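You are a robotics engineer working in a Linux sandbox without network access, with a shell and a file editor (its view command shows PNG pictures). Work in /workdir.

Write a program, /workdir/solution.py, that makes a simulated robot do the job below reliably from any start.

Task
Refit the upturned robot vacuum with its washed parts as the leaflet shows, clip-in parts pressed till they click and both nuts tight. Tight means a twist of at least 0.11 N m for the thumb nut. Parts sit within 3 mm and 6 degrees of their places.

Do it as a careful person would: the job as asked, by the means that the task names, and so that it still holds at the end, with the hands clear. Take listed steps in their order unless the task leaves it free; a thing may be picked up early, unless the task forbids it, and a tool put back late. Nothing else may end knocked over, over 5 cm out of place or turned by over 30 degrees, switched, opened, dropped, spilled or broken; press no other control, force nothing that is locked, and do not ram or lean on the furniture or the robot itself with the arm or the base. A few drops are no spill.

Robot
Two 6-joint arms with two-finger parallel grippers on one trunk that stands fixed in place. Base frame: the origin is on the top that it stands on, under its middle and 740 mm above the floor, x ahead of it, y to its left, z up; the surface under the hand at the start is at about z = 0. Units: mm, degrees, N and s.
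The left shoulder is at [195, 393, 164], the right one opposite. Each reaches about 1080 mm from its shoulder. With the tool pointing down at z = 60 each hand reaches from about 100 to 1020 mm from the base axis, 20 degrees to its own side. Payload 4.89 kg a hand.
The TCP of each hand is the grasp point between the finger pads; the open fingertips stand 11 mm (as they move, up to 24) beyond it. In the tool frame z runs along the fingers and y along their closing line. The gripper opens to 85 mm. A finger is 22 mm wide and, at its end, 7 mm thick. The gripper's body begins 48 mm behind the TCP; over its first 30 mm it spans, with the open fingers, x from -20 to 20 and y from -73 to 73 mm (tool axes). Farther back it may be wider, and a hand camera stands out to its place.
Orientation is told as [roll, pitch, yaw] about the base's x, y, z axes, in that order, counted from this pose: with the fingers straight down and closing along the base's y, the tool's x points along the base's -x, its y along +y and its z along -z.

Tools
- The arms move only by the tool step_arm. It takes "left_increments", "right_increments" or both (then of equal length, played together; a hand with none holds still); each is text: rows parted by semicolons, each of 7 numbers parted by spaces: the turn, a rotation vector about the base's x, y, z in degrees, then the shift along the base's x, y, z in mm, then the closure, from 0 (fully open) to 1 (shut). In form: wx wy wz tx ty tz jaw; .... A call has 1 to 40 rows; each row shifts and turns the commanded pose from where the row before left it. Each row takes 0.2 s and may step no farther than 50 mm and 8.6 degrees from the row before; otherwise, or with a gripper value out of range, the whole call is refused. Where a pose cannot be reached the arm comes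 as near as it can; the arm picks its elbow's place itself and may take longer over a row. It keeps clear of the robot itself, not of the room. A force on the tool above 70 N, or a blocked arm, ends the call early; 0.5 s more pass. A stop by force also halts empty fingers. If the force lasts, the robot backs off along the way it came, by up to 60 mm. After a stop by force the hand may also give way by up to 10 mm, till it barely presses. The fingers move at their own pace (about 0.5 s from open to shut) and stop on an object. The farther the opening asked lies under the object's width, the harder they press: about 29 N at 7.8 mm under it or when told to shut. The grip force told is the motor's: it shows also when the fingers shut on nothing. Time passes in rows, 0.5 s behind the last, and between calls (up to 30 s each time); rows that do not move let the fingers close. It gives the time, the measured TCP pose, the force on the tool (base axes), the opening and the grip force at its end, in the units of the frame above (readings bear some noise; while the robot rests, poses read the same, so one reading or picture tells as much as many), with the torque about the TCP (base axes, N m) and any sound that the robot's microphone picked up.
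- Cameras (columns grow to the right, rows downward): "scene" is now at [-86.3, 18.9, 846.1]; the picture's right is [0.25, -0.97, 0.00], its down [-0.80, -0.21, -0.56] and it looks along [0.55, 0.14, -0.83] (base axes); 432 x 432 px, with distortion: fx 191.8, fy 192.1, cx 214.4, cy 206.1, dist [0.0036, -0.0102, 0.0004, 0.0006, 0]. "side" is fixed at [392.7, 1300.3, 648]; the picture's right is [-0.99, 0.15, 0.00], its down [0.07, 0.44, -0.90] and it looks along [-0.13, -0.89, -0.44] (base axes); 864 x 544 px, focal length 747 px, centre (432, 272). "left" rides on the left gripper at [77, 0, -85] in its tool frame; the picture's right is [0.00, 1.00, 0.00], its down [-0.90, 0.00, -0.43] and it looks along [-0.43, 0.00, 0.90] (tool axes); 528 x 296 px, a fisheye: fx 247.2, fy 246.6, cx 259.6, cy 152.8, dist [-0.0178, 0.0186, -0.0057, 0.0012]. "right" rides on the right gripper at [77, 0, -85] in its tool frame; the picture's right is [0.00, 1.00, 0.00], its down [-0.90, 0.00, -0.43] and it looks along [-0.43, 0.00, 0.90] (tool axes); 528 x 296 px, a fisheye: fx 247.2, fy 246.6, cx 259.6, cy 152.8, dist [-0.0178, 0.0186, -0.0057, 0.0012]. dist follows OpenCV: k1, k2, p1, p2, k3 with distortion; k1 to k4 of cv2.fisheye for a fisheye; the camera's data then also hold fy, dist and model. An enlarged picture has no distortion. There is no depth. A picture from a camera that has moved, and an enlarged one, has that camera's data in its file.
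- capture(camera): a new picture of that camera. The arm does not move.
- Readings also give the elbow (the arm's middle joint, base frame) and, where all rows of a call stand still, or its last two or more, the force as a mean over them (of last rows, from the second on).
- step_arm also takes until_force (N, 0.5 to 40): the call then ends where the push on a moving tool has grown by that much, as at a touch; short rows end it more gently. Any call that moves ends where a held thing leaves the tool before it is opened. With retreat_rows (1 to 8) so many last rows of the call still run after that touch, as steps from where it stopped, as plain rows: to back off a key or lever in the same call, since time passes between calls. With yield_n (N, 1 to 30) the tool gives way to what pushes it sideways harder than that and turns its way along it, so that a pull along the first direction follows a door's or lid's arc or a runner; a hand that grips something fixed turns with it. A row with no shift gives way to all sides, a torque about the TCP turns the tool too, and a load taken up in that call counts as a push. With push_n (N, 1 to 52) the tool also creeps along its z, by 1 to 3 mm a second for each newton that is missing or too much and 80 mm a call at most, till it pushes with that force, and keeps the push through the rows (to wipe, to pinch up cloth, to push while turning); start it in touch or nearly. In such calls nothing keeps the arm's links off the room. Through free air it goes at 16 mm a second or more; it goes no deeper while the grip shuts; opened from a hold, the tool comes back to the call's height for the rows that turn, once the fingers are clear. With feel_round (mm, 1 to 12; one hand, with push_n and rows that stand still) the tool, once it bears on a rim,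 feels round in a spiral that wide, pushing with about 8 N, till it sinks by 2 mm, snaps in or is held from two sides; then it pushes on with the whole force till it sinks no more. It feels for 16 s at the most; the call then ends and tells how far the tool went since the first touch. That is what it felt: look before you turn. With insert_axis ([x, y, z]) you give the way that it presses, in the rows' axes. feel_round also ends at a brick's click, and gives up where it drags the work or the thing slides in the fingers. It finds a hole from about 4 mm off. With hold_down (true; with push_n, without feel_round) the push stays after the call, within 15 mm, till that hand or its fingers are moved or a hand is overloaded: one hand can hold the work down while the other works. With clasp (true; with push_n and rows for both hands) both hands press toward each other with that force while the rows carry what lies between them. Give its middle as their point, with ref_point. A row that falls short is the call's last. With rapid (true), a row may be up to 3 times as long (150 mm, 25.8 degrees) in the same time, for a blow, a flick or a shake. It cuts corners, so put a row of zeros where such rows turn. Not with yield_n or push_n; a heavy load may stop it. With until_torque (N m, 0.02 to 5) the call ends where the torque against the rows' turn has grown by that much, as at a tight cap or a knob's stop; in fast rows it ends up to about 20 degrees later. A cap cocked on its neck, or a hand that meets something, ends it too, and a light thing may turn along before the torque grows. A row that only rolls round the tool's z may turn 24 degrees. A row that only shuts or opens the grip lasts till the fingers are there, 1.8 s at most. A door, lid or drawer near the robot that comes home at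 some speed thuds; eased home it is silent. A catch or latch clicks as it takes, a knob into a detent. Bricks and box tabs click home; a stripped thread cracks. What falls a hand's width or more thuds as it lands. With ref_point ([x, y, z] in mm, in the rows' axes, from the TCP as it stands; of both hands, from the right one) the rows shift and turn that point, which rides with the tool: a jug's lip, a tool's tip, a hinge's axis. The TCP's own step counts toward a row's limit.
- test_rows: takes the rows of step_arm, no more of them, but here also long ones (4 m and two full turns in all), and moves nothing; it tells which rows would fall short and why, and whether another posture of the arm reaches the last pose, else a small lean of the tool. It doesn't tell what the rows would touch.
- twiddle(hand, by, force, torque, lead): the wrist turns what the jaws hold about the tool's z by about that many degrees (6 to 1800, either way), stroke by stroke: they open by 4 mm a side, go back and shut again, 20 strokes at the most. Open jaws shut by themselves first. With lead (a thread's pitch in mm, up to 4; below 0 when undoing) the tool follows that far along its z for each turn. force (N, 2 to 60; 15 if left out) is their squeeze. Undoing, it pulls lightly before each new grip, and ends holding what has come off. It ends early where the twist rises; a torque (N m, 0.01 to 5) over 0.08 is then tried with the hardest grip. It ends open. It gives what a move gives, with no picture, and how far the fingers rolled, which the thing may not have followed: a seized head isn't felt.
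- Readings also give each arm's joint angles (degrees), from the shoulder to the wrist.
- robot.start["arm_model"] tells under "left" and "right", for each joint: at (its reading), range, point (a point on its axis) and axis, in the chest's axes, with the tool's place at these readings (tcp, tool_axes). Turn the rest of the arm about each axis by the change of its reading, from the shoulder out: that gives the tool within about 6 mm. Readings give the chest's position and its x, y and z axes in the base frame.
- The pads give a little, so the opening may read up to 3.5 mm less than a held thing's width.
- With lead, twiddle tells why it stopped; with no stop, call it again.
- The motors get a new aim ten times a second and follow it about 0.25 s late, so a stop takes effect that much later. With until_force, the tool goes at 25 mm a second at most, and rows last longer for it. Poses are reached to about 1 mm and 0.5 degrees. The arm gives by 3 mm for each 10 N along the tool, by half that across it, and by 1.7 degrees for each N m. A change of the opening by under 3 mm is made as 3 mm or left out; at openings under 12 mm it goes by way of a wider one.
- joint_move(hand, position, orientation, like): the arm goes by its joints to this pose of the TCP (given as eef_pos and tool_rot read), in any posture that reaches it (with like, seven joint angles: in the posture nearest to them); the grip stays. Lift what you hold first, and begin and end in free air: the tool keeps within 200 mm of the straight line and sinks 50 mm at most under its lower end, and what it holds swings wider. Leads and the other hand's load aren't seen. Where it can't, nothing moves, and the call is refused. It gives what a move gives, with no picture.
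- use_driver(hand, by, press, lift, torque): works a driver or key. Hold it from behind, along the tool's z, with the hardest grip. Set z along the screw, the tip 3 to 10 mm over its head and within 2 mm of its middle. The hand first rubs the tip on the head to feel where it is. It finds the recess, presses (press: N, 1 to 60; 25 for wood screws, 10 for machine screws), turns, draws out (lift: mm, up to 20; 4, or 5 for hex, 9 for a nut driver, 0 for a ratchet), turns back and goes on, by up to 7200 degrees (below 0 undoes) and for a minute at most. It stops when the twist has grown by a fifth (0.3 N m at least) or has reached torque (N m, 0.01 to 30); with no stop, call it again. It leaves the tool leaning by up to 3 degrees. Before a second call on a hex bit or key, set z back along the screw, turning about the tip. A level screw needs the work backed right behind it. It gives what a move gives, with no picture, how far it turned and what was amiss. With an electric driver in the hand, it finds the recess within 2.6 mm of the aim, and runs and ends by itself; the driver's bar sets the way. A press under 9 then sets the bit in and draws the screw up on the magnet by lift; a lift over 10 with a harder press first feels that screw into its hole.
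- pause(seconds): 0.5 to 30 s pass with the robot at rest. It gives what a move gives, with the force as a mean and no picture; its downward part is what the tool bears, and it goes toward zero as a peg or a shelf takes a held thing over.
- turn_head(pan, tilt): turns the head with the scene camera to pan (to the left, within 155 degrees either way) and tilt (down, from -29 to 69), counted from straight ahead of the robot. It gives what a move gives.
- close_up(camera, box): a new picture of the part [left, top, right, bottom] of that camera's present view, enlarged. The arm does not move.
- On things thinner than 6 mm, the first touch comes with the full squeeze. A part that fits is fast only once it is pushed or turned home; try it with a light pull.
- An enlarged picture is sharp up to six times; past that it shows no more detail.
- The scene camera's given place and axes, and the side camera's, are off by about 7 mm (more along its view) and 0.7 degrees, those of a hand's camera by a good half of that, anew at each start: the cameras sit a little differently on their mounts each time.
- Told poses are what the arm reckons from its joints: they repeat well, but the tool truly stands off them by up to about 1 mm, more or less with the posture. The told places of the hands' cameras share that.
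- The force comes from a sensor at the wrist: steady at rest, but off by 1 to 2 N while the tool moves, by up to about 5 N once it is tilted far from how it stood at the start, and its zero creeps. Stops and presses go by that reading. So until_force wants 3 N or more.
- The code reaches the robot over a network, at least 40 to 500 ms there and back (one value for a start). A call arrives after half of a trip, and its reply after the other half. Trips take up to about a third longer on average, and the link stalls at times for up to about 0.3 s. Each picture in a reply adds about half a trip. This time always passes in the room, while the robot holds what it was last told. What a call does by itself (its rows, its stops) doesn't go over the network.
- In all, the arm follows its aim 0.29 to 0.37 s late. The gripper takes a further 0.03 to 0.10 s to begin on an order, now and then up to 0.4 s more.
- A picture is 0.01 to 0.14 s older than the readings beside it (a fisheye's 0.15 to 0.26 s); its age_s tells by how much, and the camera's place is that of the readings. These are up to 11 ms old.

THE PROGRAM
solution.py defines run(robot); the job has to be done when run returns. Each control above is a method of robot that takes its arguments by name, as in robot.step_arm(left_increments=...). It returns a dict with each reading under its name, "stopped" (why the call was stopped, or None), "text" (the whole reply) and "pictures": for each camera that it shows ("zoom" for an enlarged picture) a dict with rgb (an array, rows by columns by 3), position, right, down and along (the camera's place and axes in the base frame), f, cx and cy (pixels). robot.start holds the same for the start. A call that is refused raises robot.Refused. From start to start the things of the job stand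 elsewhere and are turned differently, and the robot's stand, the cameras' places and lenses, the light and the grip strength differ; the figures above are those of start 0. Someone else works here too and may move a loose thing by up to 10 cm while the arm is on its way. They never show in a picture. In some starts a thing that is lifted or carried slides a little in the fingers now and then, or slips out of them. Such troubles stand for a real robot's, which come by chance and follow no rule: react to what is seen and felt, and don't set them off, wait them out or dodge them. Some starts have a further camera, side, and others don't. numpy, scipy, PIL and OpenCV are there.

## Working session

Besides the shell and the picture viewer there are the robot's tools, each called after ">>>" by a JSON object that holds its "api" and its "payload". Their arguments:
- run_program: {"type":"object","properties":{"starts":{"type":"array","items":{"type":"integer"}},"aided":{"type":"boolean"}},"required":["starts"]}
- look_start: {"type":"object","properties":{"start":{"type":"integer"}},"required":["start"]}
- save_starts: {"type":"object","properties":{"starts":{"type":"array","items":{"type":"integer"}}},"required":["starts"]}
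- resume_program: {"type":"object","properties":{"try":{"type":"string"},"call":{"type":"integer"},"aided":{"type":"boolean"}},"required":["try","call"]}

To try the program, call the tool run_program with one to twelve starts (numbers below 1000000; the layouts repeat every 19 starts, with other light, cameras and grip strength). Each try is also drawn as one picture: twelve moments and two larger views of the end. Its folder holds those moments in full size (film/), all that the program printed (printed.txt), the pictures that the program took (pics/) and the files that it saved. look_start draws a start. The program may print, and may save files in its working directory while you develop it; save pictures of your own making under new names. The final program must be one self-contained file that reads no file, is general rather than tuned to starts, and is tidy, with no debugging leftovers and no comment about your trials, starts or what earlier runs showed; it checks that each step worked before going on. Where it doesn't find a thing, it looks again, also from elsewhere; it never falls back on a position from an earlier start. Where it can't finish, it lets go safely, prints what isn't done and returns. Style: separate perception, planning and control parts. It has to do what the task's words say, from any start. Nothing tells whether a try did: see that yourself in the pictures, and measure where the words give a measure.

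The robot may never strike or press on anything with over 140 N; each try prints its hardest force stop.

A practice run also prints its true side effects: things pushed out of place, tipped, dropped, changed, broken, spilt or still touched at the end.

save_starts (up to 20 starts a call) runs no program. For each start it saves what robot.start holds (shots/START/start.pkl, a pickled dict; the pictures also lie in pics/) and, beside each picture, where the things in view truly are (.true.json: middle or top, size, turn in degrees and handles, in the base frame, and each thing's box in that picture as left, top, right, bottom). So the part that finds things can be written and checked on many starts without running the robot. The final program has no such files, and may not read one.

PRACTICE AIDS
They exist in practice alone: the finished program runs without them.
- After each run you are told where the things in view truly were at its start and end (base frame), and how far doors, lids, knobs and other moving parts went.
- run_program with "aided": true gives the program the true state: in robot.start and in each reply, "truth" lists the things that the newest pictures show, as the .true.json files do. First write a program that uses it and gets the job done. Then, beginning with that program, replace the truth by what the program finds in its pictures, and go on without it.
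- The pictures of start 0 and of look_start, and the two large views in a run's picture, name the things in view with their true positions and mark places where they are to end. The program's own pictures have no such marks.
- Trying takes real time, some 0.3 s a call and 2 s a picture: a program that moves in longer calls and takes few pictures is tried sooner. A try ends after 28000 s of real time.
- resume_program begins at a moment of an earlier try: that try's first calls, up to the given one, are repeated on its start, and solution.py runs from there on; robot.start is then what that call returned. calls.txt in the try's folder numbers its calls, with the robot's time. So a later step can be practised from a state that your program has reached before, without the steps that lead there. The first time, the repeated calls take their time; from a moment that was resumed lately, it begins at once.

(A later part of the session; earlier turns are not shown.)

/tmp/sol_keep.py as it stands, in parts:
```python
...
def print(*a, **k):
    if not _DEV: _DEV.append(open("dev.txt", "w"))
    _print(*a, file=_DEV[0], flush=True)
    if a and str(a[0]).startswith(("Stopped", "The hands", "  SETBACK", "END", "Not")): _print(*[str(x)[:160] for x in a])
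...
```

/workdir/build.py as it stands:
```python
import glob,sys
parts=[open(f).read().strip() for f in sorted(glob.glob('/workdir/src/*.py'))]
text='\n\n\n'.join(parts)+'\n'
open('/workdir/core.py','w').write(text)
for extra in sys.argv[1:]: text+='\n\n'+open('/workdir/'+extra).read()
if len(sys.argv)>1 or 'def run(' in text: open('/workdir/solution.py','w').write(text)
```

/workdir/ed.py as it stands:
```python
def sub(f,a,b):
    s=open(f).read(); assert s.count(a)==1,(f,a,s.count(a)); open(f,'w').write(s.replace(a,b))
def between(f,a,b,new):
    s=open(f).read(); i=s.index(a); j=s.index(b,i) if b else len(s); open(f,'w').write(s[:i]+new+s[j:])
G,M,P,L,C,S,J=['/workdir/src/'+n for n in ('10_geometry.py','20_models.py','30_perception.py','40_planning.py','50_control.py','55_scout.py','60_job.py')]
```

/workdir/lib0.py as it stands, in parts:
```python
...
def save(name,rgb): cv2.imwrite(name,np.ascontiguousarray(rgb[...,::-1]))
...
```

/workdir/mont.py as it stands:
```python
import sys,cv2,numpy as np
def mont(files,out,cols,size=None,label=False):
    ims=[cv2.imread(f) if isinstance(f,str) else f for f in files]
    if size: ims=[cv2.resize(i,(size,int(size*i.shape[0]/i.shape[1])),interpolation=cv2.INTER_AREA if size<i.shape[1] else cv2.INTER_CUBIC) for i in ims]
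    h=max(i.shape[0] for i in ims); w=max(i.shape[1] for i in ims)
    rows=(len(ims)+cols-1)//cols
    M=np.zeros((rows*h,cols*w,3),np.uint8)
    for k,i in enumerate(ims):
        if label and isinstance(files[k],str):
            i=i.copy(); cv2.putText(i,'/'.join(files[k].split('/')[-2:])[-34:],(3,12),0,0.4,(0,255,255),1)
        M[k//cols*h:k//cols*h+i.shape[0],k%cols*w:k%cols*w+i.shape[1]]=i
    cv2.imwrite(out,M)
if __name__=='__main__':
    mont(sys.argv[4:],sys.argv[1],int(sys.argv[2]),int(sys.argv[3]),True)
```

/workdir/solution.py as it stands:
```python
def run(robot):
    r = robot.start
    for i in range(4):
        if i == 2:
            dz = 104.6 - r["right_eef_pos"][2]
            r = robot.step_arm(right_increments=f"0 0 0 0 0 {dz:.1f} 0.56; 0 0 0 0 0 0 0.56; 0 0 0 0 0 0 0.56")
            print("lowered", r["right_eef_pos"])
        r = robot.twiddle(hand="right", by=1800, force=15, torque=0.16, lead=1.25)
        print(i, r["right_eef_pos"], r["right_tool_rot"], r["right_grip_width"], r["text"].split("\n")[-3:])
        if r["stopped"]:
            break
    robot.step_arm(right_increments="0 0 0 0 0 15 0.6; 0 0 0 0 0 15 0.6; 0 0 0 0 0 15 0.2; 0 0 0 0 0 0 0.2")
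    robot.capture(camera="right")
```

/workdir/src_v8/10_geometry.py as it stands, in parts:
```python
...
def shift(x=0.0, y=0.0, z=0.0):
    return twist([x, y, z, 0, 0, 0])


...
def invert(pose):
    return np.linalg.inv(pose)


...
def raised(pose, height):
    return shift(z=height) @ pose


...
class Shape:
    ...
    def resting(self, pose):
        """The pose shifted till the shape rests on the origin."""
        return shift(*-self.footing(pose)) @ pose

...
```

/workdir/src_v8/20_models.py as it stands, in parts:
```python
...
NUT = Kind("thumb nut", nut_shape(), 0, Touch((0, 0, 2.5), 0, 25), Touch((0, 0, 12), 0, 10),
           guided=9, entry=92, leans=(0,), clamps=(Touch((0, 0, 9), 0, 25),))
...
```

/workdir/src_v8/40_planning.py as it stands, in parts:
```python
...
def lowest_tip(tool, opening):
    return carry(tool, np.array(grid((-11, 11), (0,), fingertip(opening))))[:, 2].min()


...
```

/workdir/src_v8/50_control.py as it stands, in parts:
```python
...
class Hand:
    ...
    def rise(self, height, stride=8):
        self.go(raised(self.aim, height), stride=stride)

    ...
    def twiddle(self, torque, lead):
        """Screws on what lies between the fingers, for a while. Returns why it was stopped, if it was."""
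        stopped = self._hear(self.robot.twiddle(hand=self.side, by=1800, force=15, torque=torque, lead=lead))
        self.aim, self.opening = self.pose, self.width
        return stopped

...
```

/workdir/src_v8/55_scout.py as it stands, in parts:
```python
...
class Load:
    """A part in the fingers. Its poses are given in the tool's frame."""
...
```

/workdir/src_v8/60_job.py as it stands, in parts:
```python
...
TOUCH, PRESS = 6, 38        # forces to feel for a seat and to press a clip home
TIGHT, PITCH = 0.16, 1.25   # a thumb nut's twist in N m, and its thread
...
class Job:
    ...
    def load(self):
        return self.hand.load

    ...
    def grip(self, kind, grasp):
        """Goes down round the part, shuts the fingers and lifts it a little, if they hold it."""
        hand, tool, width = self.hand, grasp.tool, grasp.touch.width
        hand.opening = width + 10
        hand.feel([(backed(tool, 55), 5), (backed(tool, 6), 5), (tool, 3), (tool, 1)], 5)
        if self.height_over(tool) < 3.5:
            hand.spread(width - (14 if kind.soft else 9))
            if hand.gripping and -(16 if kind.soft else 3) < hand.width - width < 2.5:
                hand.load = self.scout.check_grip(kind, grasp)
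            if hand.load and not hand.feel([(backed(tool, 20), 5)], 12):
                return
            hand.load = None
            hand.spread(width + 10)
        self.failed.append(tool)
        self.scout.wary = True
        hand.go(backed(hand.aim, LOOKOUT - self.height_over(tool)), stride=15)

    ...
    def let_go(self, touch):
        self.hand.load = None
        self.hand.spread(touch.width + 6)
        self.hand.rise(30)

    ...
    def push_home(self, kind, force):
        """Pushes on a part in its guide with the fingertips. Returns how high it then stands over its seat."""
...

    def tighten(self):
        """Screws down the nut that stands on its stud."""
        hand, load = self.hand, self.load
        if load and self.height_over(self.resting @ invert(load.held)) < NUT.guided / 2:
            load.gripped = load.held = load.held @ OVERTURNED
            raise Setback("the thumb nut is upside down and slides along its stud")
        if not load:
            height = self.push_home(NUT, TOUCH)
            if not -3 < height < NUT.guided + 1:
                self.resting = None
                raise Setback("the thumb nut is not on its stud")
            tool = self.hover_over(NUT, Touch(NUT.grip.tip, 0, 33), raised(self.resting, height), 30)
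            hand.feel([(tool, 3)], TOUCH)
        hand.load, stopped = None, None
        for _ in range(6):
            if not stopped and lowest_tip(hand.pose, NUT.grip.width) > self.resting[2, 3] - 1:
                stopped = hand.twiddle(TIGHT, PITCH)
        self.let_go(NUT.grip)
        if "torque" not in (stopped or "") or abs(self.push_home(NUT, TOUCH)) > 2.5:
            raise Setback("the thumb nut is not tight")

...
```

>>> {"api": "resume_program", "payload": {"try": "041_start103", "call": 414}}

```text
start 103: the program ran to its end; ended at 999 s after 6 calls; force stops 0; side effects: none; picture: runs/043_start103/film.png
truly, at the start (base frame, mm): robot vacuum middle [360.0, 0.0, 46.0], turned -90.0 degrees; battery pack middle [276.0, 403.0, 28.0], turned -94.0 degrees; orange roller middle [391.0, 359.0, 18.0], turned -94.0 degrees; green roller middle [336.0, 363.0, 18.0], turned -94.0 degrees; side brush middle [479.0, 227.0, 11.0], turned -94.0 degrees; side brush middle [394.0, 234.0, 11.0], turned -94.0 degrees; dust cup middle [484.0, -258.0, 31.0], turned -89.0 degrees; foam filter middle [403.0, -235.0, 29.0], turned -89.0 degrees; pleated filter middle [405.0, -320.0, 29.0], turned -89.0 degrees; mop pad middle [227.0, -280.0, 10.0], turned -89.0 degrees; mop pad middle [229.0, -370.0, 10.0], turned -89.0 degrees; battery cover middle [218.0, 402.0, 12.0], turned -94.0 degrees; drive module middle [237.0, 310.0, 30.0], turned -94.0 degrees; drive module middle [232.0, 244.0, 30.0], turned -94.0 degrees; castor middle [315.0, -322.0, 24.0], turned -89.0 degrees; roller guard middle [473.0, 353.0, 11.0], turned -94.0 degrees
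truly, at the end (base frame, mm): robot vacuum middle [360.0, 0.0, 46.0], turned -90.0 degrees; orange roller middle [382.0, 0.0, 63.0], turned -90.0 degrees; green roller middle [339.0, 0.0, 63.0], turned -90.0 degrees; side brush middle [455.0, -93.0, 73.0], turned -116.0 degrees; side brush middle [457.0, 88.0, 73.0], turned -90.0 degrees; mop pad middle [227.0, -280.0, 10.0], turned -89.0 degrees; mop pad middle [229.0, -370.0, 10.0], turned -89.0 degrees; battery cover middle [438.0, -1.0, 70.0], turned 90.0 degrees; drive module middle [359.0, -112.0, 66.0], turned -90.0 degrees; drive module middle [360.0, 112.0, 66.0], turned -91.0 degrees; castor middle [487.0, -1.0, 70.0], turned -89.0 degrees; roller guard middle [360.0, 0.0, 69.0], turned -90.0 degrees; thumb nut middle [448.0, -90.0, 87.0], turned -101.0 degrees; thumb nut middle [310.0, 219.0, 10.0], turned -94.0 degrees; filter lid middle [266.0, 0.0, 72.0], turned -90.0 degrees; mop disc middle [313.0, -242.0, 21.0], turned -89.0 degrees
0 [448.9, -89.3, 110.1] [0.3, 0.0, -129.9] 37.4 ['head pan, tilt: [2.0, 59.2]', 'fingers rolled: 1030.0', 'strokes: 7']
1 [448.3, -90.2, 107.1] [-0.5, -0.4, -130.3] 36.7 ['head pan, tilt: [2.0, 59.2]', 'fingers rolled: 900.0', 'strokes: 6']
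lowered [448.4, -90.2, 105.1]
2 [448.5, -90.1, 104.9] [0.3, 0.4, 11.8] 36.3 ['fingers rolled: 209.0', 'strokes: 4', 'stopped: the twist at the wrist rose to the torque asked for']
```

```bash
cd /workdir && cat > e5.py <<'E'
from ed import *
sub(J, '''    def tighten(self):
        """Screws down the nut that stands on its stud."""
''', '''    def screw_down(self):
        """Tells whether the nut came tight. The fingertips sink with it, and are kept off the brush below."""
        hand = self.hand
        for _ in range(6):
            if not hand.gripping:
                hand.rise(max(self.resting[2, 3] + 7 - lowest_tip(hand.pose, NUT.grip.width), 0))
            stopped = hand.twiddle(TIGHT, PITCH)
            if stopped:
                return "torque" in stopped
        return False

    def tighten(self):
        """Screws down the nut that stands on its stud."""
''')
sub(J, '''        hand.load, stopped = None, None
        for _ in range(6):
            if not stopped and lowest_tip(hand.pose, NUT.grip.width) > self.resting[2, 3] - 1:
                stopped = hand.twiddle(TIGHT, PITCH)
        self.let_go(NUT.grip)
        if "torque" not in (stopped or "") or abs(self.push_home(NUT, TOUCH)) > 2.5:
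''', '''        hand.load = None
        tight = self.screw_down()
        self.let_go(NUT.grip)
        if not tight or abs(self.push_home(NUT, TOUCH)) > 2.5:
''')
E
python3 e5.py && mkdir -p fake && echo "mount [0 0 0 0 0 0] vacuum [360 0 0 0]" > fake/dev.txt && cat > body.py <<'E'
hand = job.hand
job.resting = job.scout.vacuum @ shift(89, -89, 80.5)
held = invert(hand.pose) @ raised(job.resting, 7)
hand.load = Load(NUT, NUT.grip, NUT.shape, held, 1, held, 26)
hand.opening = 16
REF[0] = job.resting @ invert(held)
job.tighten()
hand.opening = 70
hand.rise(50, 25)
robot.capture(camera="right")
print("END")
E
```

```text
(no output)
```

>>> {"api": "save_starts", "payload": {"starts": [103]}}

```text
shots/103: start.pkl, pics/000_scene.true.json, pics/000_right.true.json, pics/000_left.true.json, pics/000_side.true.json
```

```bash
cd /workdir && python3 mkresume.py 103 fake right 14 body.py && python3 build.py dev.py hooks.py resume.py && python3 -c "import ast;ast.parse(open('solution.py').read())"
```

```text
(no output)
```

>>> {"api": "resume_program", "payload": {"try": "041_start103", "call": 414}}

```text
start 103: the program ran to its end; ended at 1012 s after 13 calls; force stops 0; side effects: none; picture: runs/045_start103/film.png
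truly, at the start (base frame, mm): robot vacuum middle [360.0, 0.0, 46.0], turned -90.0 degrees; battery pack middle [276.0, 403.0, 28.0], turned -94.0 degrees; orange roller middle [391.0, 359.0, 18.0], turned -94.0 degrees; green roller middle [336.0, 363.0, 18.0], turned -94.0 degrees; side brush middle [479.0, 227.0, 11.0], turned -94.0 degrees; side brush middle [394.0, 234.0, 11.0], turned -94.0 degrees; dust cup middle [484.0, -258.0, 31.0], turned -89.0 degrees; foam filter middle [403.0, -235.0, 29.0], turned -89.0 degrees; pleated filter middle [405.0, -320.0, 29.0], turned -89.0 degrees; mop pad middle [227.0, -280.0, 10.0], turned -89.0 degrees; mop pad middle [229.0, -370.0, 10.0], turned -89.0 degrees; battery cover middle [218.0, 402.0, 12.0], turned -94.0 degrees; drive module middle [237.0, 310.0, 30.0], turned -94.0 degrees; drive module middle [232.0, 244.0, 30.0], turned -94.0 degrees; castor middle [315.0, -322.0, 24.0], turned -89.0 degrees; roller guard middle [473.0, 353.0, 11.0], turned -94.0 degrees
truly, at the end (base frame, mm): robot vacuum middle [360.0, -1.0, 46.0], turned -90.0 degrees; orange roller middle [382.0, 0.0, 63.0], turned -90.0 degrees; green roller middle [339.0, 0.0, 63.0], turned -90.0 degrees; side brush middle [456.0, -89.0, 73.0], turned -90.0 degrees; side brush middle [457.0, 88.0, 73.0], turned -90.0 degrees; mop pad middle [227.0, -280.0, 10.0], turned -89.0 degrees; mop pad middle [229.0, -370.0, 10.0], turned -89.0 degrees; battery cover middle [438.0, -1.0, 70.0], turned 90.0 degrees; drive module middle [359.0, -113.0, 66.0], turned -90.0 degrees; drive module middle [360.0, 111.0, 66.0], turned -91.0 degrees; castor middle [487.0, -1.0, 70.0], turned -89.0 degrees; roller guard middle [360.0, -1.0, 69.0],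 turned -90.0 degrees; thumb nut middle [448.0, -90.0, 87.0], turned -105.0 degrees; thumb nut middle [310.0, 219.0, 10.0], turned -94.0 degrees; filter lid middle [266.0, 0.0, 72.0], turned -90.0 degrees; mop disc middle [313.0, -242.0, 21.0], turned -89.0 degrees
END
```

```bash
cd /workdir && cat runs/045_start103/dev.txt; grep -A1 twiddle runs/045_start103/log.txt | cut -c1-330; grep -o "fingers rolled.*" runs/045_start103/log.txt
```

```text
    twiddle None #1 [  -0.1   -0.5    3.     0.4   -0.5 -130.2] [0.2, -0.5, -0.2] 37.4
    twiddle None #3 [  -1.1   -1.5    1.9   -0.5   -0.5 -130.5] [0.7, -0.4, 0.0] 37.1
  STOPPED #5 the twist at the wrist rose to the torque asked for
    twiddle the twist at the wrist rose to the torque asked for #5 [-0.7 -1.   2.7 -0.   0.6  7.6] [0.8, -1.1, 0.0] 36.3
    feel 6 True #10 [ 0.1  0.2 10.1 -0.   0.  -0.1] [0.2, -1.2, 1.1] 10.5
  pushed to 0.4
END
#1 twiddle {'hand': 'right', 'by': 1800, 'force': 15, 'torque': 0.16, 'lead': 1.25}
   -> time: 902.1 | right_eef_pos: [448.9, -89.3, 110.1] | right_tool_rot: [0.3, 0.0, -129.9] | right_wrist_force: [0.2, -0.5, -0.2] | right_mean force: [0.37, 0.04, -0.27] | right_wrist_torque: [0.1, 0.05, 0.03] | right_grip_width: 37.4 | right_grip_force: 0.2 | right_joint angles: [25.3, 10.2, 0.0, 115.8, 126.1, 90.3, 155.1] |
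--
#3 twiddle {'hand': 'right', 'by': 1800, 'force': 15, 'torque': 0.16, 'lead': 1.25}
   -> time: 963.8 | right_eef_pos: [447.9, -90.3, 109.0] | right_tool_rot: [0.0, -0.6, -130.2] | right_wrist_force: [0.7, -0.4, 0.0] | right_mean force: [0.66, -0.49, -0.01] | right_wrist_torque: [0.06, 0.12, 0.0] | right_grip_width: 37.1 | right_grip_force: 0.0 | right_joint angles: [25.2, 10.4, 0.0, 115.6, 125.5, 90.2, 155.5] 
--
#5 twiddle {'hand': 'right', 'by': 1800, 'force': 15, 'torque': 0.16, 'lead': 1.25}
   -> time: 998.6 | right_eef_pos: [448.3, -89.8, 109.8] | right_tool_rot: [-0.2, 0.5, 7.9] | right_wrist_force: [0.8, -1.1, 0.0] | right_mean force: [0.74, -1.06, -0.04] | right_wrist_torque: [0.16, 0.14, 0.0] | right_grip_width: 36.3 | right_grip_force: 0.0 | right_joint angles: [25.2, 10.3, 0.0, 115.5, 125.2, 90.1, 17.3] | ri
fingers rolled: 1030.0 | strokes: 7
fingers rolled: 900.0 | strokes: 6
fingers rolled: 203.0 | strokes: 4 | stopped: the twist at the wrist rose to the torque asked for
```

```bash
cd /workdir && for s in 7 18 1 3; do echo "=== $s"; grep -n -E "^==|SETBACK|END|Stopped|DROP|drop" runs/040_start$s/dev.txt | cut -c1-150 | tail -32; done
```

```text
=== 7
5:== dust cup (-94, 0, 24) #27 t=50
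20:== pleated filter (-94, -26, 27) #51 t=92
34:== foam filter (-94, 26, 27) #73 t=134
48:== dust lid (-94, 0, 62.0) #97 t=176
61:== castor (127, 0, 49.6) #116 t=214
69:  SETBACK in put_in #127: the castor slipped out of the fingers
72:== castor (127, 0, 49.6) #130 t=232
85:== mop disc (-79, -97, 48.75) #153 t=274
96:  SETBACK in put_in #173: the mop disc slipped out of the fingers
99:== mop disc (-79, -97, 48.75) #176 t=302
112:  SETBACK in take #221: the mop disc could not be gripped
115:== mop disc (-79, -97, 48.75) #224 t=448
144:== mop disc (-79, 97, 48.75) #283 t=558
270:  SETBACK in take #580: the mop disc could not be gripped
273:== mop disc (-79, 97, 48.75) #583 t=969
329:  SETBACK in rough_place #697: the mop disc is not to be seen
332:== mop disc (-79, 97, 48.75) #699 t=1188
376:  SETBACK in take #824: no hand reaches the mop disc
379:== mop disc (-79, 97, 48.75) #826 t=1410
407:  SETBACK in rough_place #876: the mop disc is not to be seen
409:END fitted 6 t=1514
410:== mop pad (-79, -97, 74) #880 t=1518
422:  SETBACK in put_in #899: the mop pad slipped out of the fingers
425:== mop pad (-79, -97, 74) #902 t=1548
439:END fitted 7 t=1587
=== 18
5:== dust cup (-94, 0, 24) #26 t=50
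20:== pleated filter (-94, -26, 27) #50 t=95
34:== foam filter (-94, 26, 27) #72 t=137
48:== dust lid (-94, 0, 62.0) #96 t=181
60:== castor (127, 0, 49.6) #113 t=216
68:  SETBACK in put_in #123: the castor slipped out of the fingers
71:== castor (127, 0, 49.6) #126 t=235
88:== mop disc (-79, -97, 48.75) #155 t=289
99:  SETBACK in put_in #175: the mop disc slipped out of the fingers
102:== mop disc (-79, -97, 48.75) #178 t=317
114:== mop disc (-79, 97, 48.75) #197 t=347
126:  SETBACK in put_in #216: the mop disc slipped out of the fingers
129:== mop disc (-79, 97, 48.75) #219 t=374
143:== mop pad (-79, -97, 74) #245 t=430
155:  SETBACK in put_in #263: the mop pad slipped out of the fingers
158:== mop pad (-79, -97, 74) #266 t=457
164:  SETBACK in line_up #282: the mop pad slipped out of the fingers
167:== mop pad (-79, -97, 74) #285 t=490
221:  SETBACK in rough_place #401: the mop pad is not to be seen
224:== mop pad (-79, -97, 74) #403 t=652
253:  SETBACK in take #499: no hand reaches the mop pad
255:END fitted 7 t=778
256:== mop pad (-79, 97, 74) #503 t=781
270:  SETBACK in rough_place #521: the mop pad is not to be seen
273:== mop pad (-79, 97, 74) #523 t=813
287:  SETBACK in take #573: no hand reaches the mop pad
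290:== mop pad (-79, 97, 74) #575 t=886
304:  SETBACK in rough_place #593: the mop pad is not to be seen
307:== mop pad (-79, 97, 74) #595 t=918
321:  SETBACK in rough_place #614: the mop pad is not to be seen
323:END fitted 7 t=956
324:END fitted 7 t=962
=== 1
5:== dust cup (-94, 0, 24) #26 t=53
20:== pleated filter (-94, -26, 27) #49 t=98
34:== foam filter (-94, 26, 27) #71 t=144
48:== dust lid (-94, 0, 62.0) #93 t=188
61:== castor (127, 0, 49.6) #112 t=228
69:  SETBACK in put_in #122: the castor slipped out of the fingers
72:== castor (127, 0, 49.6) #125 t=249
78:  SETBACK in line_up #138: the right hand does not reach the seat of the castor
86:== castor (127, 0, 49.6) #149 t=300
100:  SETBACK in take #173: the castor could not be gripped
103:== castor (127, 0, 49.6) #176 t=351
117:  SETBACK in take #198: the castor could not be gripped
119:END fitted 4 t=410
120:== mop disc (-79, -97, 48.75) #203 t=415
131:  SETBACK in put_in #221: the mop disc slipped out of the fingers
134:== mop disc (-79, -97, 48.75) #224 t=445
146:== mop disc (-79, 97, 48.75) #242 t=478
158:  SETBACK in put_in #261: the mop disc slipped out of the fingers
161:== mop disc (-79, 97, 48.75) #264 t=508
186:== mop pad (-79, -97, 74) #311 t=614
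202:  SETBACK in put_in #337: the mop pad slipped out of the fingers
205:== mop pad (-79, -97, 74) #340 t=657
219:== mop pad (-79, 97, 74) #363 t=696
235:  SETBACK in put_in #408: the mop pad slipped out of the fingers
238:== mop pad (-79, 97, 74) #411 t=791
300:  SETBACK in put_in #529: the mop pad does not go in
308:== mop pad (-79, 97, 74) #551 t=997
363:  SETBACK in put_in #642: the mop pad does not go in
371:== mop pad (-79, 97, 74) #652 t=1146
381:  SETBACK in put_in #668: the mop pad does not go in
384:END fitted 7 t=1192
=== 3
5:== dust cup (-94, 0, 24) #26 t=54
20:== pleated filter (-94, -26, 27) #48 t=101
34:== foam filter (-94, 26, 27) #72 t=152
40:  SETBACK in feel #80: the foam filter slipped out of the fingers
43:== foam filter (-94, 26, 27) #83 t=172
50:  SETBACK in line_up #93: the foam filter slipped out of the fingers
53:== foam filter (-94, 26, 27) #95 t=188
64:  SETBACK in take #131: the foam filter could not be gripped
67:== foam filter (-94, 26, 27) #134 t=345
77:  SETBACK in line_up #147: the right hand does not reach the seat of the foam filter
80:== dust lid (-94, 0, 62.0) #153 t=383
100:== castor (127, 0, 49.6) #187 t=454
108:  SETBACK in put_in #197: the castor slipped out of the fingers
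111:== castor (127, 0, 49.6) #200 t=475
124:== mop disc (-79, -97, 48.75) #223 t=527
136:  SETBACK in put_in #241: the mop disc slipped out of the fingers
139:== mop disc (-79, -97, 48.75) #244 t=558
152:== mop disc (-79, 97, 48.75) #266 t=597
163:  SETBACK in put_in #284: the mop disc slipped out of the fingers
166:== mop disc (-79, 97, 48.75) #287 t=629
179:== mop pad (-79, -97, 74) #309 t=682
191:  SETBACK in put_in #345: the mop pad slipped out of the fingers
194:== mop pad (-79, -97, 74) #348 t=763
208:== mop pad (-79, 97, 74) #373 t=809
219:  SETBACK in put_in #389: the mop pad slipped out of the fingers
222:== mop pad (-79, 97, 74) #392 t=841
246:END fitted 8 t=924
```

```bash
cd /workdir && python3 build.py && R=runs/041_start103/pics; python3 mont.py m.png 4 400 $R/014_zoom.png $R/018_zoom.png $R/022_zoom.png $R/026_zoom.png $R/030_zoom.png $R/034_zoom.png $R/038_zoom.png $R/044_zoom.png; cat $R/014_zoom.json; ls runs/039_start90/pics | head -30
```

```text
{"position": [347.3, 70.2, 395.4], "right": [0.0016, 1.0, 0.0007], "down": [0.9953, -0.0017, 0.0965], "along": [0.0965, 0.0005, -0.9953], "f": 221.0, "cx": 264.1, "cy": 274.0, "age_s": 0.232}000_left.json
000_left.png
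000_right.json
000_right.png
000_scene.json
000_scene.png
000_side.json
000_side.png
003_zoom.json
003_zoom.png
010_zoom.json
010_zoom.png
014_zoom.json
014_zoom.png
018_zoom.json
018_zoom.png
024_zoom.json
024_zoom.png
028_zoom.json
028_zoom.png
032_zoom.json
032_zoom.png
035_zoom.json
035_zoom.png
040_zoom.json
040_zoom.png
045_zoom.json
045_zoom.png
050_zoom.json
050_zoom.png
```

View /workdir/m.png

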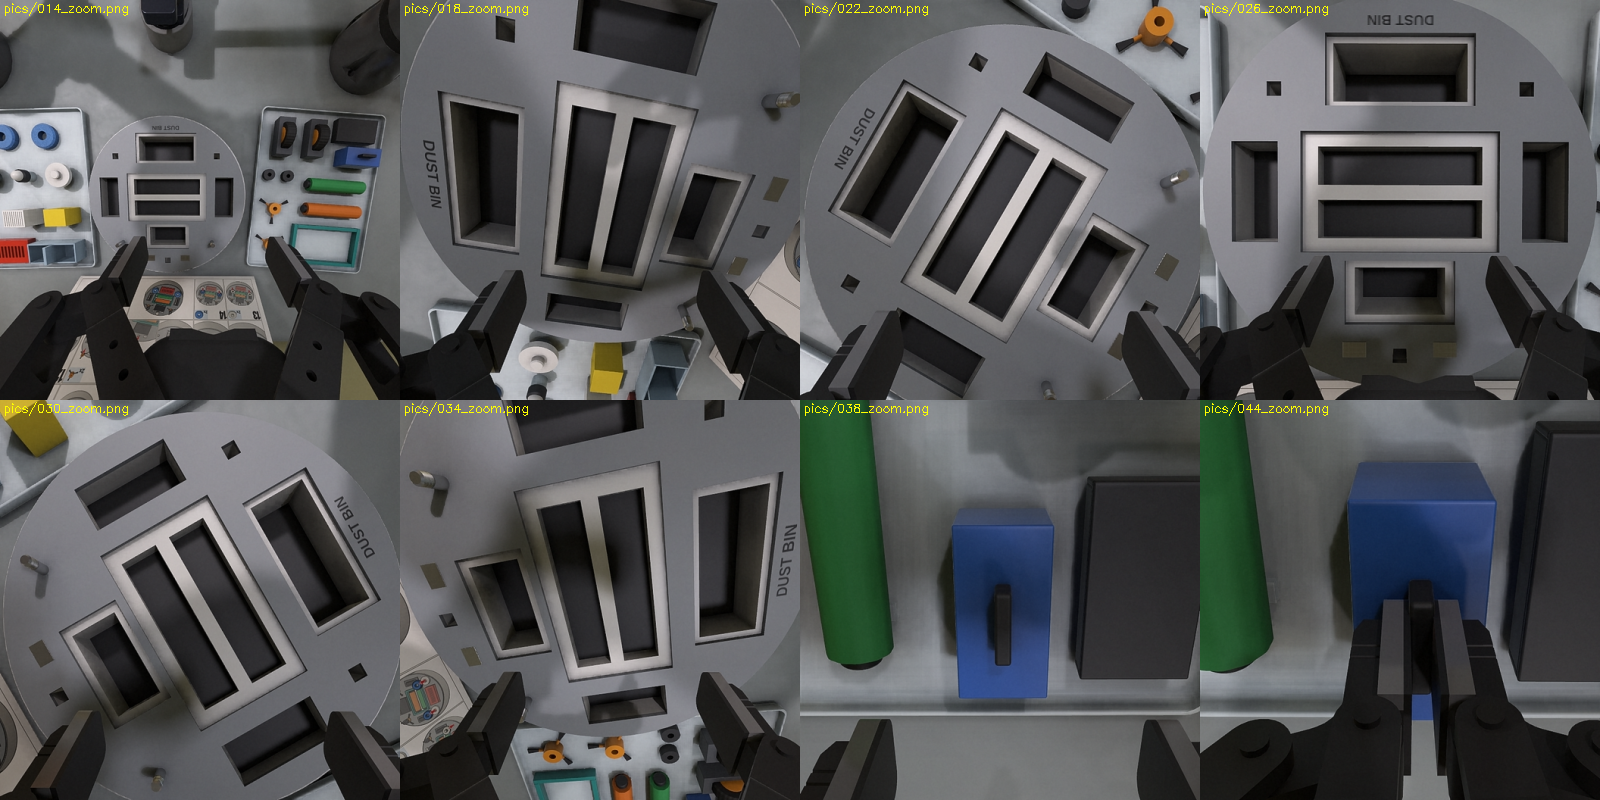

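```bash
cd /workdir && python3 - <<'E'
import json,glob,re,numpy as np
from PIL import Image, ImageDraw
ref=json.load(open('runs/041_start103/pics/388_zoom.json')); print(ref)
tiles=[]
for d in sorted(glob.glob('runs/039_start*')+glob.glob('runs/041_start*'), key=lambda d:int(d.split('start')[1])):
    js=[(f,json.load(open(f))) for f in sorted(glob.glob(d+'/pics/*_zoom.json'))]
    c=[(f,j) for f,j in js if abs(j['f']-ref['f'])<25 and abs(j['position'][2]-ref['position'][2])<4 and j['right'][1]>.95 and j['position'][0]>325]
    if not c: print('none',d); continue
    f,j=max(c,key=lambda a:a[1]['position'][0])
    im=Image.open(f.replace('.json','.png')).convert('RGB').crop((0,280,528,528)).rotate(180).resize((400,188),Image.LANCZOS)
    ImageDraw.Draw(im).text((2,2),d.split('_')[1],fill=(255,255,0)); tiles.append(im)
o=Image.new('RGB',(1600,188*((len(tiles)+3)//4)))
for i,t in enumerate(tiles): o.paste(t,(400*(i%4),188*(i//4)))
o.save('m.png')
E
```

```text
{'position': [430.1, -0.3, 238.6], 'right': [-0.0037, 1.0, -0.0019], 'down': [0.9006, 0.0042, 0.4345], 'along': [0.4345, -0.0001, -0.9006], 'f': 301.7, 'cx': 264.1, 'cy': 284.6, 'age_s': 0.24}
```

View /workdir/m.png

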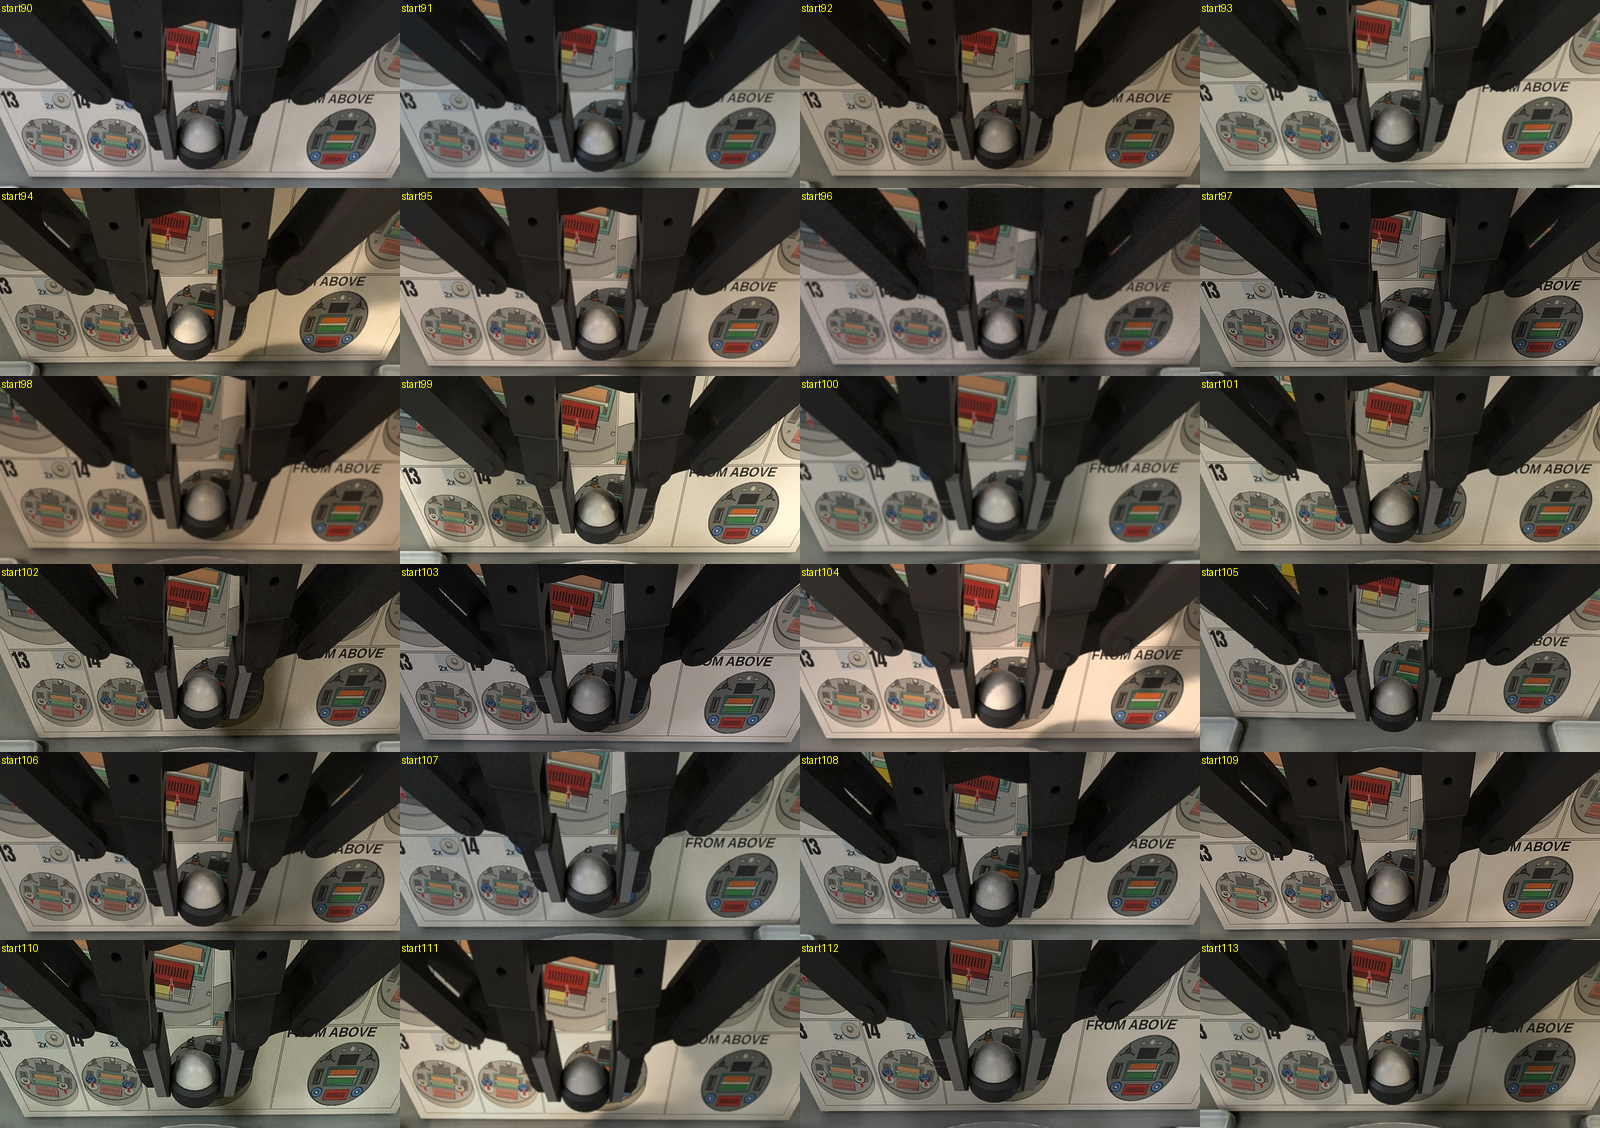

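```bash
cd /workdir; for d in runs/0[0-3]*_start*; do if [ -f $d/dev.txt ] && ! grep -q "def inject\|DROP" $d/solution.py 2>/dev/null && ! grep -q "^BASE" $d/solution.py; then n=$(grep -c "slipped out" $d/dev.txt); e=$(grep "^END" $d/dev.txt | tail -1); if [ "$n" != 0 ]; then echo "$d $e :: $(grep 'slipped out' $d/dev.txt | sed 's/.*in \([a-z_]*\) #\([0-9]*\): the \(.*\) slipped.*/\3(\1 \2)/' | tr '\n' ';')"; fi; fi; done; cat run_drop3.py
```

```text
runs/020_start24 END fitted 20 t=1583 :: battery pack(line_up 41);
runs/020_start32 END fitted 6 t=3427 :: drive module(line_up 169);
runs/029_start43 END fitted 20 t=1473 :: drive module(line_up 206);
runs/031_start62 END fitted 15 t=3112 :: thumb nut(line_up 392);thumb nut(line_up 411);
runs/031_start63 END fitted 20 t=1396 :: battery pack(feel 34);mop pad(line_up 523);
runs/031_start64 END fitted 20 t=1350 :: drive module(line_up 194);
runs/039_start96 END fitted 20 t=1582 :: drive module(line_up 254);
_rng = [None]; _dropped = []
_line_up = Job.line_up
def _dropping(s, seat):
    hand = s.hand
    if seat + (s.load.kind.name,) not in _dropped and s.load.kind in DROP:
        _dropped.append(seat + (s.load.kind.name,))
        rng = _rng[0]; load = s.load
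        goal = s.reach_with_load(seat_choices(load.kind, s.scout.vacuum @ shift(*seat), load.held))
        way = hand._way(hand.route(hovering(load.kind, goal, load.held)), 35, 8)
        k = int(rng.integers(2, min(8, len(way))))
        print("  INJECT", load.kind.name, "row", k, "of", len(way), "#%d" % SPY[0].count)
        rows, aim = hand._rows(way[:k + 2], hand.opening)
        key = list(rows)[0]; r = rows[key].split("; ")
        wide = np.clip(1 - (hand.width + 8) / WIDEST, 0, 1)
        r = r[:k - 1] + [x[:-5] + "%.3f" % wide for x in r[k - 1:]]
        hand.aim = aim; hand._hear(hand.robot.step_arm(**{key: "; ".join(r)}))
        hand.opening = hand.width
        raise Setback(f"the {load.kind.name} slipped out of the fingers")
    return _line_up(s, seat)
Job.line_up = _dropping
DROP = [CASTOR, DISC, PAD]
LEAFLET = [(k, s) for k, s in LEAFLET if k in (CUP, PLEATED, FOAM, LID, CASTOR, DISC, PAD)]
def run(robot):
    spy = Spy(robot); job = Job(spy); _rng[0] = np.random.default_rng(int(abs(robot.start["right_eef_pos"][0]) * 10))
    job.persist(job.begin)
    global ATTEMPTS; ATTEMPTS = 4
    failed = set()
    for kind, seat in LEAFLET:
        if seat[:2] in failed and kind is PAD: continue
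        try: job.persist(job.fit, kind, seat)
        except Setback as e:
            print("Not fitted", kind.name, e); failed.add(seat[:2])
            try: job.persist(job.withdraw)
            except Setback: pass
            job.turn_to_next()
    job.persist(job.withdraw)
```

```bash
cd /workdir && sed -n 144,330p runs/040_start7/dev.txt | cut -c1-150 | head -150
```

```text
== mop disc (-79, 97, 48.75) #283 t=558
  [-] rough mop disc nothing
  survey left ((array([55.,  0.,  0.]), 370),) #283
  [65] rough mop disc [229.1 400.2   4.2   0. ] tilt 0.0 s0.49 n43 c0.47
  survey right ((array([55.,  0.,  0.]), 370),) #289
  [66] rough mop disc [ 351.4 -188.7    3.7    0. ] tilt 0.0 s0.77 n65 c0.64
  [67] MISSED mop disc [ 352.9 -190.8    4.2    0. ] tilt 0.0 s0.45 n39 c0.65
  [68] rough mop disc [ 341.9 -381.5    4.3   -0. ] tilt 0.0 s0.41 n36 c0.79
  survey left ((array([55.,  0.,  0.]), 370),) #296
  [69] rough mop disc [ 341.9 -381.5    4.3   -0. ] tilt 0.0 s0.41 n36 c0.79
  survey right ((array([55.,  0.,  0.]), 370),) #302
  [70] rough mop disc [229.1 400.2   4.2   0. ] tilt 0.0 s0.48 n43 c0.47
  survey left ((array([-60.,  -0.,  -0.]), 270),) #305
  [71] rough mop disc [398.  365.6   4.1  -0. ] tilt 0.0 s0.43 n38 c0.70
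  survey right ((array([-60.,  -0.,  -0.]), 270),) #309
  [72] rough mop disc [398.  365.6   4.1  -0. ] tilt 0.0 s0.43 n38 c0.70
  survey left ((array([130.,   0.,   0.]), 270),) #313
  [73] rough mop disc [ 351.5 -189.5    4.1    0. ] tilt 0.0 s0.58 n50 c0.53
  survey right ((array([130.,   0.,   0.]), 270),) #320
  [74] rough mop disc [ 356.8 -189.4    4.2    0. ] tilt 0.0 s0.47 n42 c0.80
  [75] MISSED mop disc [ 438.9 -391.5    4.3   -0. ] tilt 0.0 s0.34 n28 c0.67
  [76] rough mop disc [ 356.8 -189.4    4.2    0. ] tilt 0.0 s0.47 n42 c0.80
  survey left ((array([55.,  0.,  0.]), 370),) #328
  [77] rough mop disc [228.8 400.9   4.2   0. ] tilt 0.0 s0.55 n49 c0.46
  survey right ((array([55.,  0.,  0.]), 370),) #334
  [78] rough mop disc [ 351.  -188.4    3.7    0. ] tilt 0.0 s0.81 n68 c0.64
  [79] MISSED mop disc [ 353.4 -190.5    4.4   -0. ] tilt 0.0 s0.44 n38 c0.64
  [80] rough mop disc [228.8 400.9   4.2   0. ] tilt 0.0 s0.55 n49 c0.46
  survey left ((array([55.,  0.,  0.]), 370),) #342
  [81] rough mop disc [229.2 400.7   4.2   0. ] tilt 0.0 s0.50 n44 c0.46
  survey right ((array([55.,  0.,  0.]), 370),) #347
  [82] rough mop disc [ 350.8 -188.4    3.8    0. ] tilt 0.0 s0.83 n69 c0.65
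  survey left ((array([-60.,  -0.,  -0.]), 270),) #350
  [83] rough mop disc [ 350.8 -188.4    3.8    0. ] tilt 0.0 s0.83 n69 c0.65
  survey right ((array([-60.,  -0.,  -0.]), 270),) #354
  [84] rough mop disc [403.7 365.8   4.5  -0. ] tilt 0.0 s0.42 n37 c0.70
  survey left ((array([130.,   0.,   0.]), 270),) #357
  [85] rough mop disc [420.5 492.3   4.3   0. ] tilt 0.0 s0.49 n44 c0.30
  survey right ((array([130.,   0.,   0.]), 270),) #364
  [86] rough mop disc [420.5 492.3   4.3   0. ] tilt 0.0 s0.49 n44 c0.30
  [87] MISSED mop disc [ 353.1 -190.3    4.2    0. ] tilt 0.0 s0.46 n39 c0.64
  [88] rough mop disc [420.5 492.3   4.3   0. ] tilt 0.0 s0.49 n44 c0.30
  survey left ((array([55.,  0.,  0.]), 370),) #371
  [89] rough mop disc [228.8 400.4   4.2   0. ] tilt 0.0 s0.52 n46 c0.47
  survey right ((array([55.,  0.,  0.]), 370),) #378
  [90] rough mop disc [228.8 400.4   4.2   0. ] tilt 0.0 s0.52 n46 c0.47
  survey left ((array([-60.,  -0.,  -0.]), 270),) #381
  [91] rough mop disc [403.  365.6   4.4  -0. ] tilt 0.0 s0.41 n37 c0.69
  survey right ((array([-60.,  -0.,  -0.]), 270),) #386
  [92] rough mop disc [403.  365.6   4.4  -0. ] tilt 0.0 s0.41 n37 c0.69
  survey left ((array([130.,   0.,   0.]), 270),) #390
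  [93] rough mop disc [522.  293.2   4.3   0. ] tilt 0.0 s0.40 n34 c0.51
  survey right ((array([130.,   0.,   0.]), 270),) #397
  [94] rough mop disc [522.  293.2   4.3   0. ] tilt 0.0 s0.40 n34 c0.51
  [95] MISSED mop disc [269.4 423.8   4.    0. ] tilt 0.0 s0.39 n32 c0.55
  [96] rough mop disc [522.  293.2   4.3   0. ] tilt 0.0 s0.40 n34 c0.51
  survey left ((array([55.,  0.,  0.]), 370),) #406
  [97] rough mop disc [392.4 497.5   4.4  -0. ] tilt 0.0 s0.46 n41 c0.47
  survey right ((array([55.,  0.,  0.]), 370),) #412
  [98] rough mop disc [ 351.5 -188.4    3.7    0. ] tilt 0.0 s0.79 n66 c0.63
  survey left ((array([-60.,  -0.,  -0.]), 270),) #415
  [99] rough mop disc [398.1 365.9   4.1  -0. ] tilt 0.0 s0.47 n43 c0.72
  survey right ((array([-60.,  -0.,  -0.]), 270),) #419
  [100] rough mop disc [398.1 365.9   4.1  -0. ] tilt 0.0 s0.47 n43 c0.72
  survey left ((array([130.,   0.,   0.]), 270),) #422
  [101] rough mop disc [241.6 545.3   4.3   0. ] tilt 0.0 s0.55 n24 c0.66
  survey right ((array([130.,   0.,   0.]), 270),) #429
  [102] rough mop disc [241.6 545.3   4.3   0. ] tilt 0.0 s0.55 n24 c0.66
  [103] MISSED mop disc [466.6 406.2   4.3  -0. ] tilt 0.0 s0.42 n27 c0.73
  [104] rough mop disc [241.6 545.3   4.3   0. ] tilt 0.0 s0.55 n24 c0.66
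  survey left ((array([55.,  0.,  0.]), 370),) #437
  [105] rough mop disc [524.4 299.7   4.2   0. ] tilt 0.0 s0.42 n37 c0.55
  survey right ((array([55.,  0.,  0.]), 370),) #443
  [106] rough mop disc [ 351.2 -188.8    3.8    0. ] tilt 0.0 s0.81 n68 c0.64
  survey left ((array([-60.,  -0.,  -0.]), 270),) #446
  [107] rough mop disc [ 351.2 -188.8    3.8    0. ] tilt 0.0 s0.81 n68 c0.64
  survey right ((array([-60.,  -0.,  -0.]), 270),) #451
  [108] rough mop disc [492.2 348.1   4.2   0. ] tilt 0.0 s0.50 n33 c0.52
  survey left ((array([130.,   0.,   0.]), 270),) #454
  [109] rough mop disc [396.4 493.2   4.3   0. ] tilt 0.0 s0.49 n44 c0.37
  survey right ((array([130.,   0.,   0.]), 270),) #461
  [110] rough mop disc [396.4 493.2   4.3   0. ] tilt 0.0 s0.49 n44 c0.37
  [111] MISSED mop disc [ 346.9 -186.2    4.2    0. ] tilt 0.0 s0.46 n39 c0.58
  [112] rough mop disc [396.4 493.2   4.3   0. ] tilt 0.0 s0.49 n44 c0.37
  survey left ((array([55.,  0.,  0.]), 370),) #468
  [113] rough mop disc [519.9 297.    4.4  -0. ] tilt 0.0 s0.42 n37 c0.58
  survey right ((array([55.,  0.,  0.]), 370),) #473
  [114] rough mop disc [519.9 297.    4.4  -0. ] tilt 0.0 s0.42 n37 c0.58
  survey left ((array([-60.,  -0.,  -0.]), 270),) #476
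  [115] rough mop disc [ 310.3 -384.5    4.2   -0. ] tilt 0.0 s0.38 n33 c0.64
  survey right ((array([-60.,  -0.,  -0.]), 270),) #480
  [116] rough mop disc [471.8 398.8   4.3   0. ] tilt 0.0 s0.40 n36 c0.52
  survey left ((array([130.,   0.,   0.]), 270),) #485
  [117] rough mop disc [522.1 293.2   4.    0. ] tilt 0.0 s0.41 n35 c0.52
  survey right ((array([130.,   0.,   0.]), 270),) #492
  [118] rough mop disc [522.1 293.2   4.    0. ] tilt 0.0 s0.41 n35 c0.52
  [119] MISSED mop disc [587.6 176.7   4.3  -0. ] tilt 0.0 s0.77 n37 c0.65
  [120] rough mop disc [232.8 545.2   4.3  -0. ] tilt 0.0 s0.47 n22 c0.66
  survey left ((array([55.,  0.,  0.]), 370),) #500
  [121] rough mop disc [445.9 496.6   4.1   0. ] tilt 0.0 s0.46 n42 c0.47
  survey right ((array([55.,  0.,  0.]), 370),) #505
  [122] rough mop disc [445.9 496.6   4.1   0. ] tilt 0.0 s0.46 n42 c0.47
  survey left ((array([-60.,  -0.,  -0.]), 270),) #509
  [123] rough mop disc [492.1 348.1   4.2   0. ] tilt 0.0 s0.48 n33 c0.57
  survey right ((array([-60.,  -0.,  -0.]), 270),) #515
  [124] rough mop disc [492.1 348.1   4.2   0. ] tilt 0.0 s0.48 n33 c0.57
  survey left ((array([130.,   0.,   0.]), 270),) #519
  [125] rough mop disc [396.6 492.8   4.3  -0. ] tilt 0.0 s0.47 n43 c0.34
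  survey right ((array([130.,   0.,   0.]), 270),) #526
  [126] rough mop disc [396.6 492.8   4.3  -0. ] tilt 0.0 s0.47 n43 c0.34
  mount [-6.25  1.24  0.73  0.39  0.08  0.05] vacuum [360.2  99.8   0.    0.1] strays 0.17 views 5
  [127] MISSED mop disc [481.9 485.2   4.4   0. ] tilt 0.0 s0.42 n37 c0.59
  [128] rough mop disc [396.6 492.8   4.3  -0. ] tilt 0.0 s0.47 n43 c0.34
  survey left ((array([55.,  0.,  0.]), 370),) #554
  [129] rough mop disc [455.  313.6   4.3   0. ] tilt 0.0 s0.35 n28 c0.67
  survey right ((array([55.,  0.,  0.]), 370),) #557
  [130] rough mop disc [ 350.6 -188.4    3.8    0. ] tilt 0.0 s0.83 n70 c0.81
  survey left ((array([-60.,  -0.,  -0.]), 270),) #561
  [131] rough mop disc [ 350.6 -188.4    3.8    0. ] tilt 0.0 s0.83 n70 c0.81
  survey right ((array([-60.,  -0.,  -0.]), 270),) #564
  [132] rough mop disc [231.4 318.    4.3   0. ] tilt 0.0 s0.47 n40 c0.41
  survey left ((array([130.,   0.,   0.]), 270),) #567
  [133] rough mop disc [ 216.2 -232.4    4.3   -0. ] tilt 0.0 s0.33 n28 c0.68
  survey right ((array([130.,   0.,   0.]), 270),) #570
  [134] rough mop disc [ 348.3 -388.9    4.3    0. ] tilt 0.0 s0.37 n34 c0.65
  [135] MISSED mop disc [ 353.3 -190.5    4.3   -0. ] tilt 0.0 s0.45 n39 c0.64
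  SETBACK in take #580: the mop disc could not be gripped
  RECOVER [ 350.3 -188.1  126.   179.9] t=965.1
  [136] trouble [0. 0. 0. 0.] tilt 0.0 s0.00 n0 c1.00
== mop disc (-79, 97, 48.75) #583 t=969
  [137] rough mop disc [ 348.3 -388.9    4.3    0. ] tilt 0.0 s0.37 n34 c0.65
  survey left ((array([55.,  0.,  0.]), 370),) #583
  [138] rough mop disc [392.3 497.6   4.3  -0. ] tilt 0.0 s0.42 n37 c0.53
  survey right ((array([55.,  0.,  0.]), 370),) #588
  [139] rough mop disc [ 345.7 -376.8    4.3   -0. ] tilt 0.0 s0.47 n41 c0.75
  survey left ((array([-60.,  -0.,  -0.]), 270),) #591
  [140] rough mop disc [ 345.7 -376.8    4.3   -0. ] tilt 0.0 s0.47 n41 c0.75
  survey right ((array([-60.,  -0.,  -0.]), 270),) #596
  [141] rough mop disc [492.2 348.    4.1  -0. ] tilt 0.0 s0.49 n33 c0.52
  survey left ((array([130.,   0.,   0.]), 270),) #600
  [142] rough mop disc [396.3 493.3   4.1  -0. ] tilt 0.0 s0.50 n45 c0.37
  survey right ((array([130.,   0.,   0.]), 270),) #607
  [143] rough mop disc [396.3 493.3   4.1  -0. ] tilt 0.0 s0.50 n45 c0.37
  [144] MISSED mop disc [ 480.4 -346.6   25.3 -133.6] tilt 175.8 s0.51 n27 c0.63
  [145] rough mop disc [396.3 493.3   4.1  -0. ] tilt 0.0 s0.50 n45 c0.37
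  survey left ((array([55.,  0.,  0.]), 370),) #614
  [146] rough mop disc [328.9 496.7   4.4   0. ] tilt 0.0 s0.46 n41 c0.39
  survey right ((array([55.,  0.,  0.]), 370),) #619
  [147] rough mop disc [328.9 496.7   4.4   0. ] tilt 0.0 s0.46 n41 c0.39
  survey left ((array([-60.,  -0.,  -0.]), 270),) #622
```

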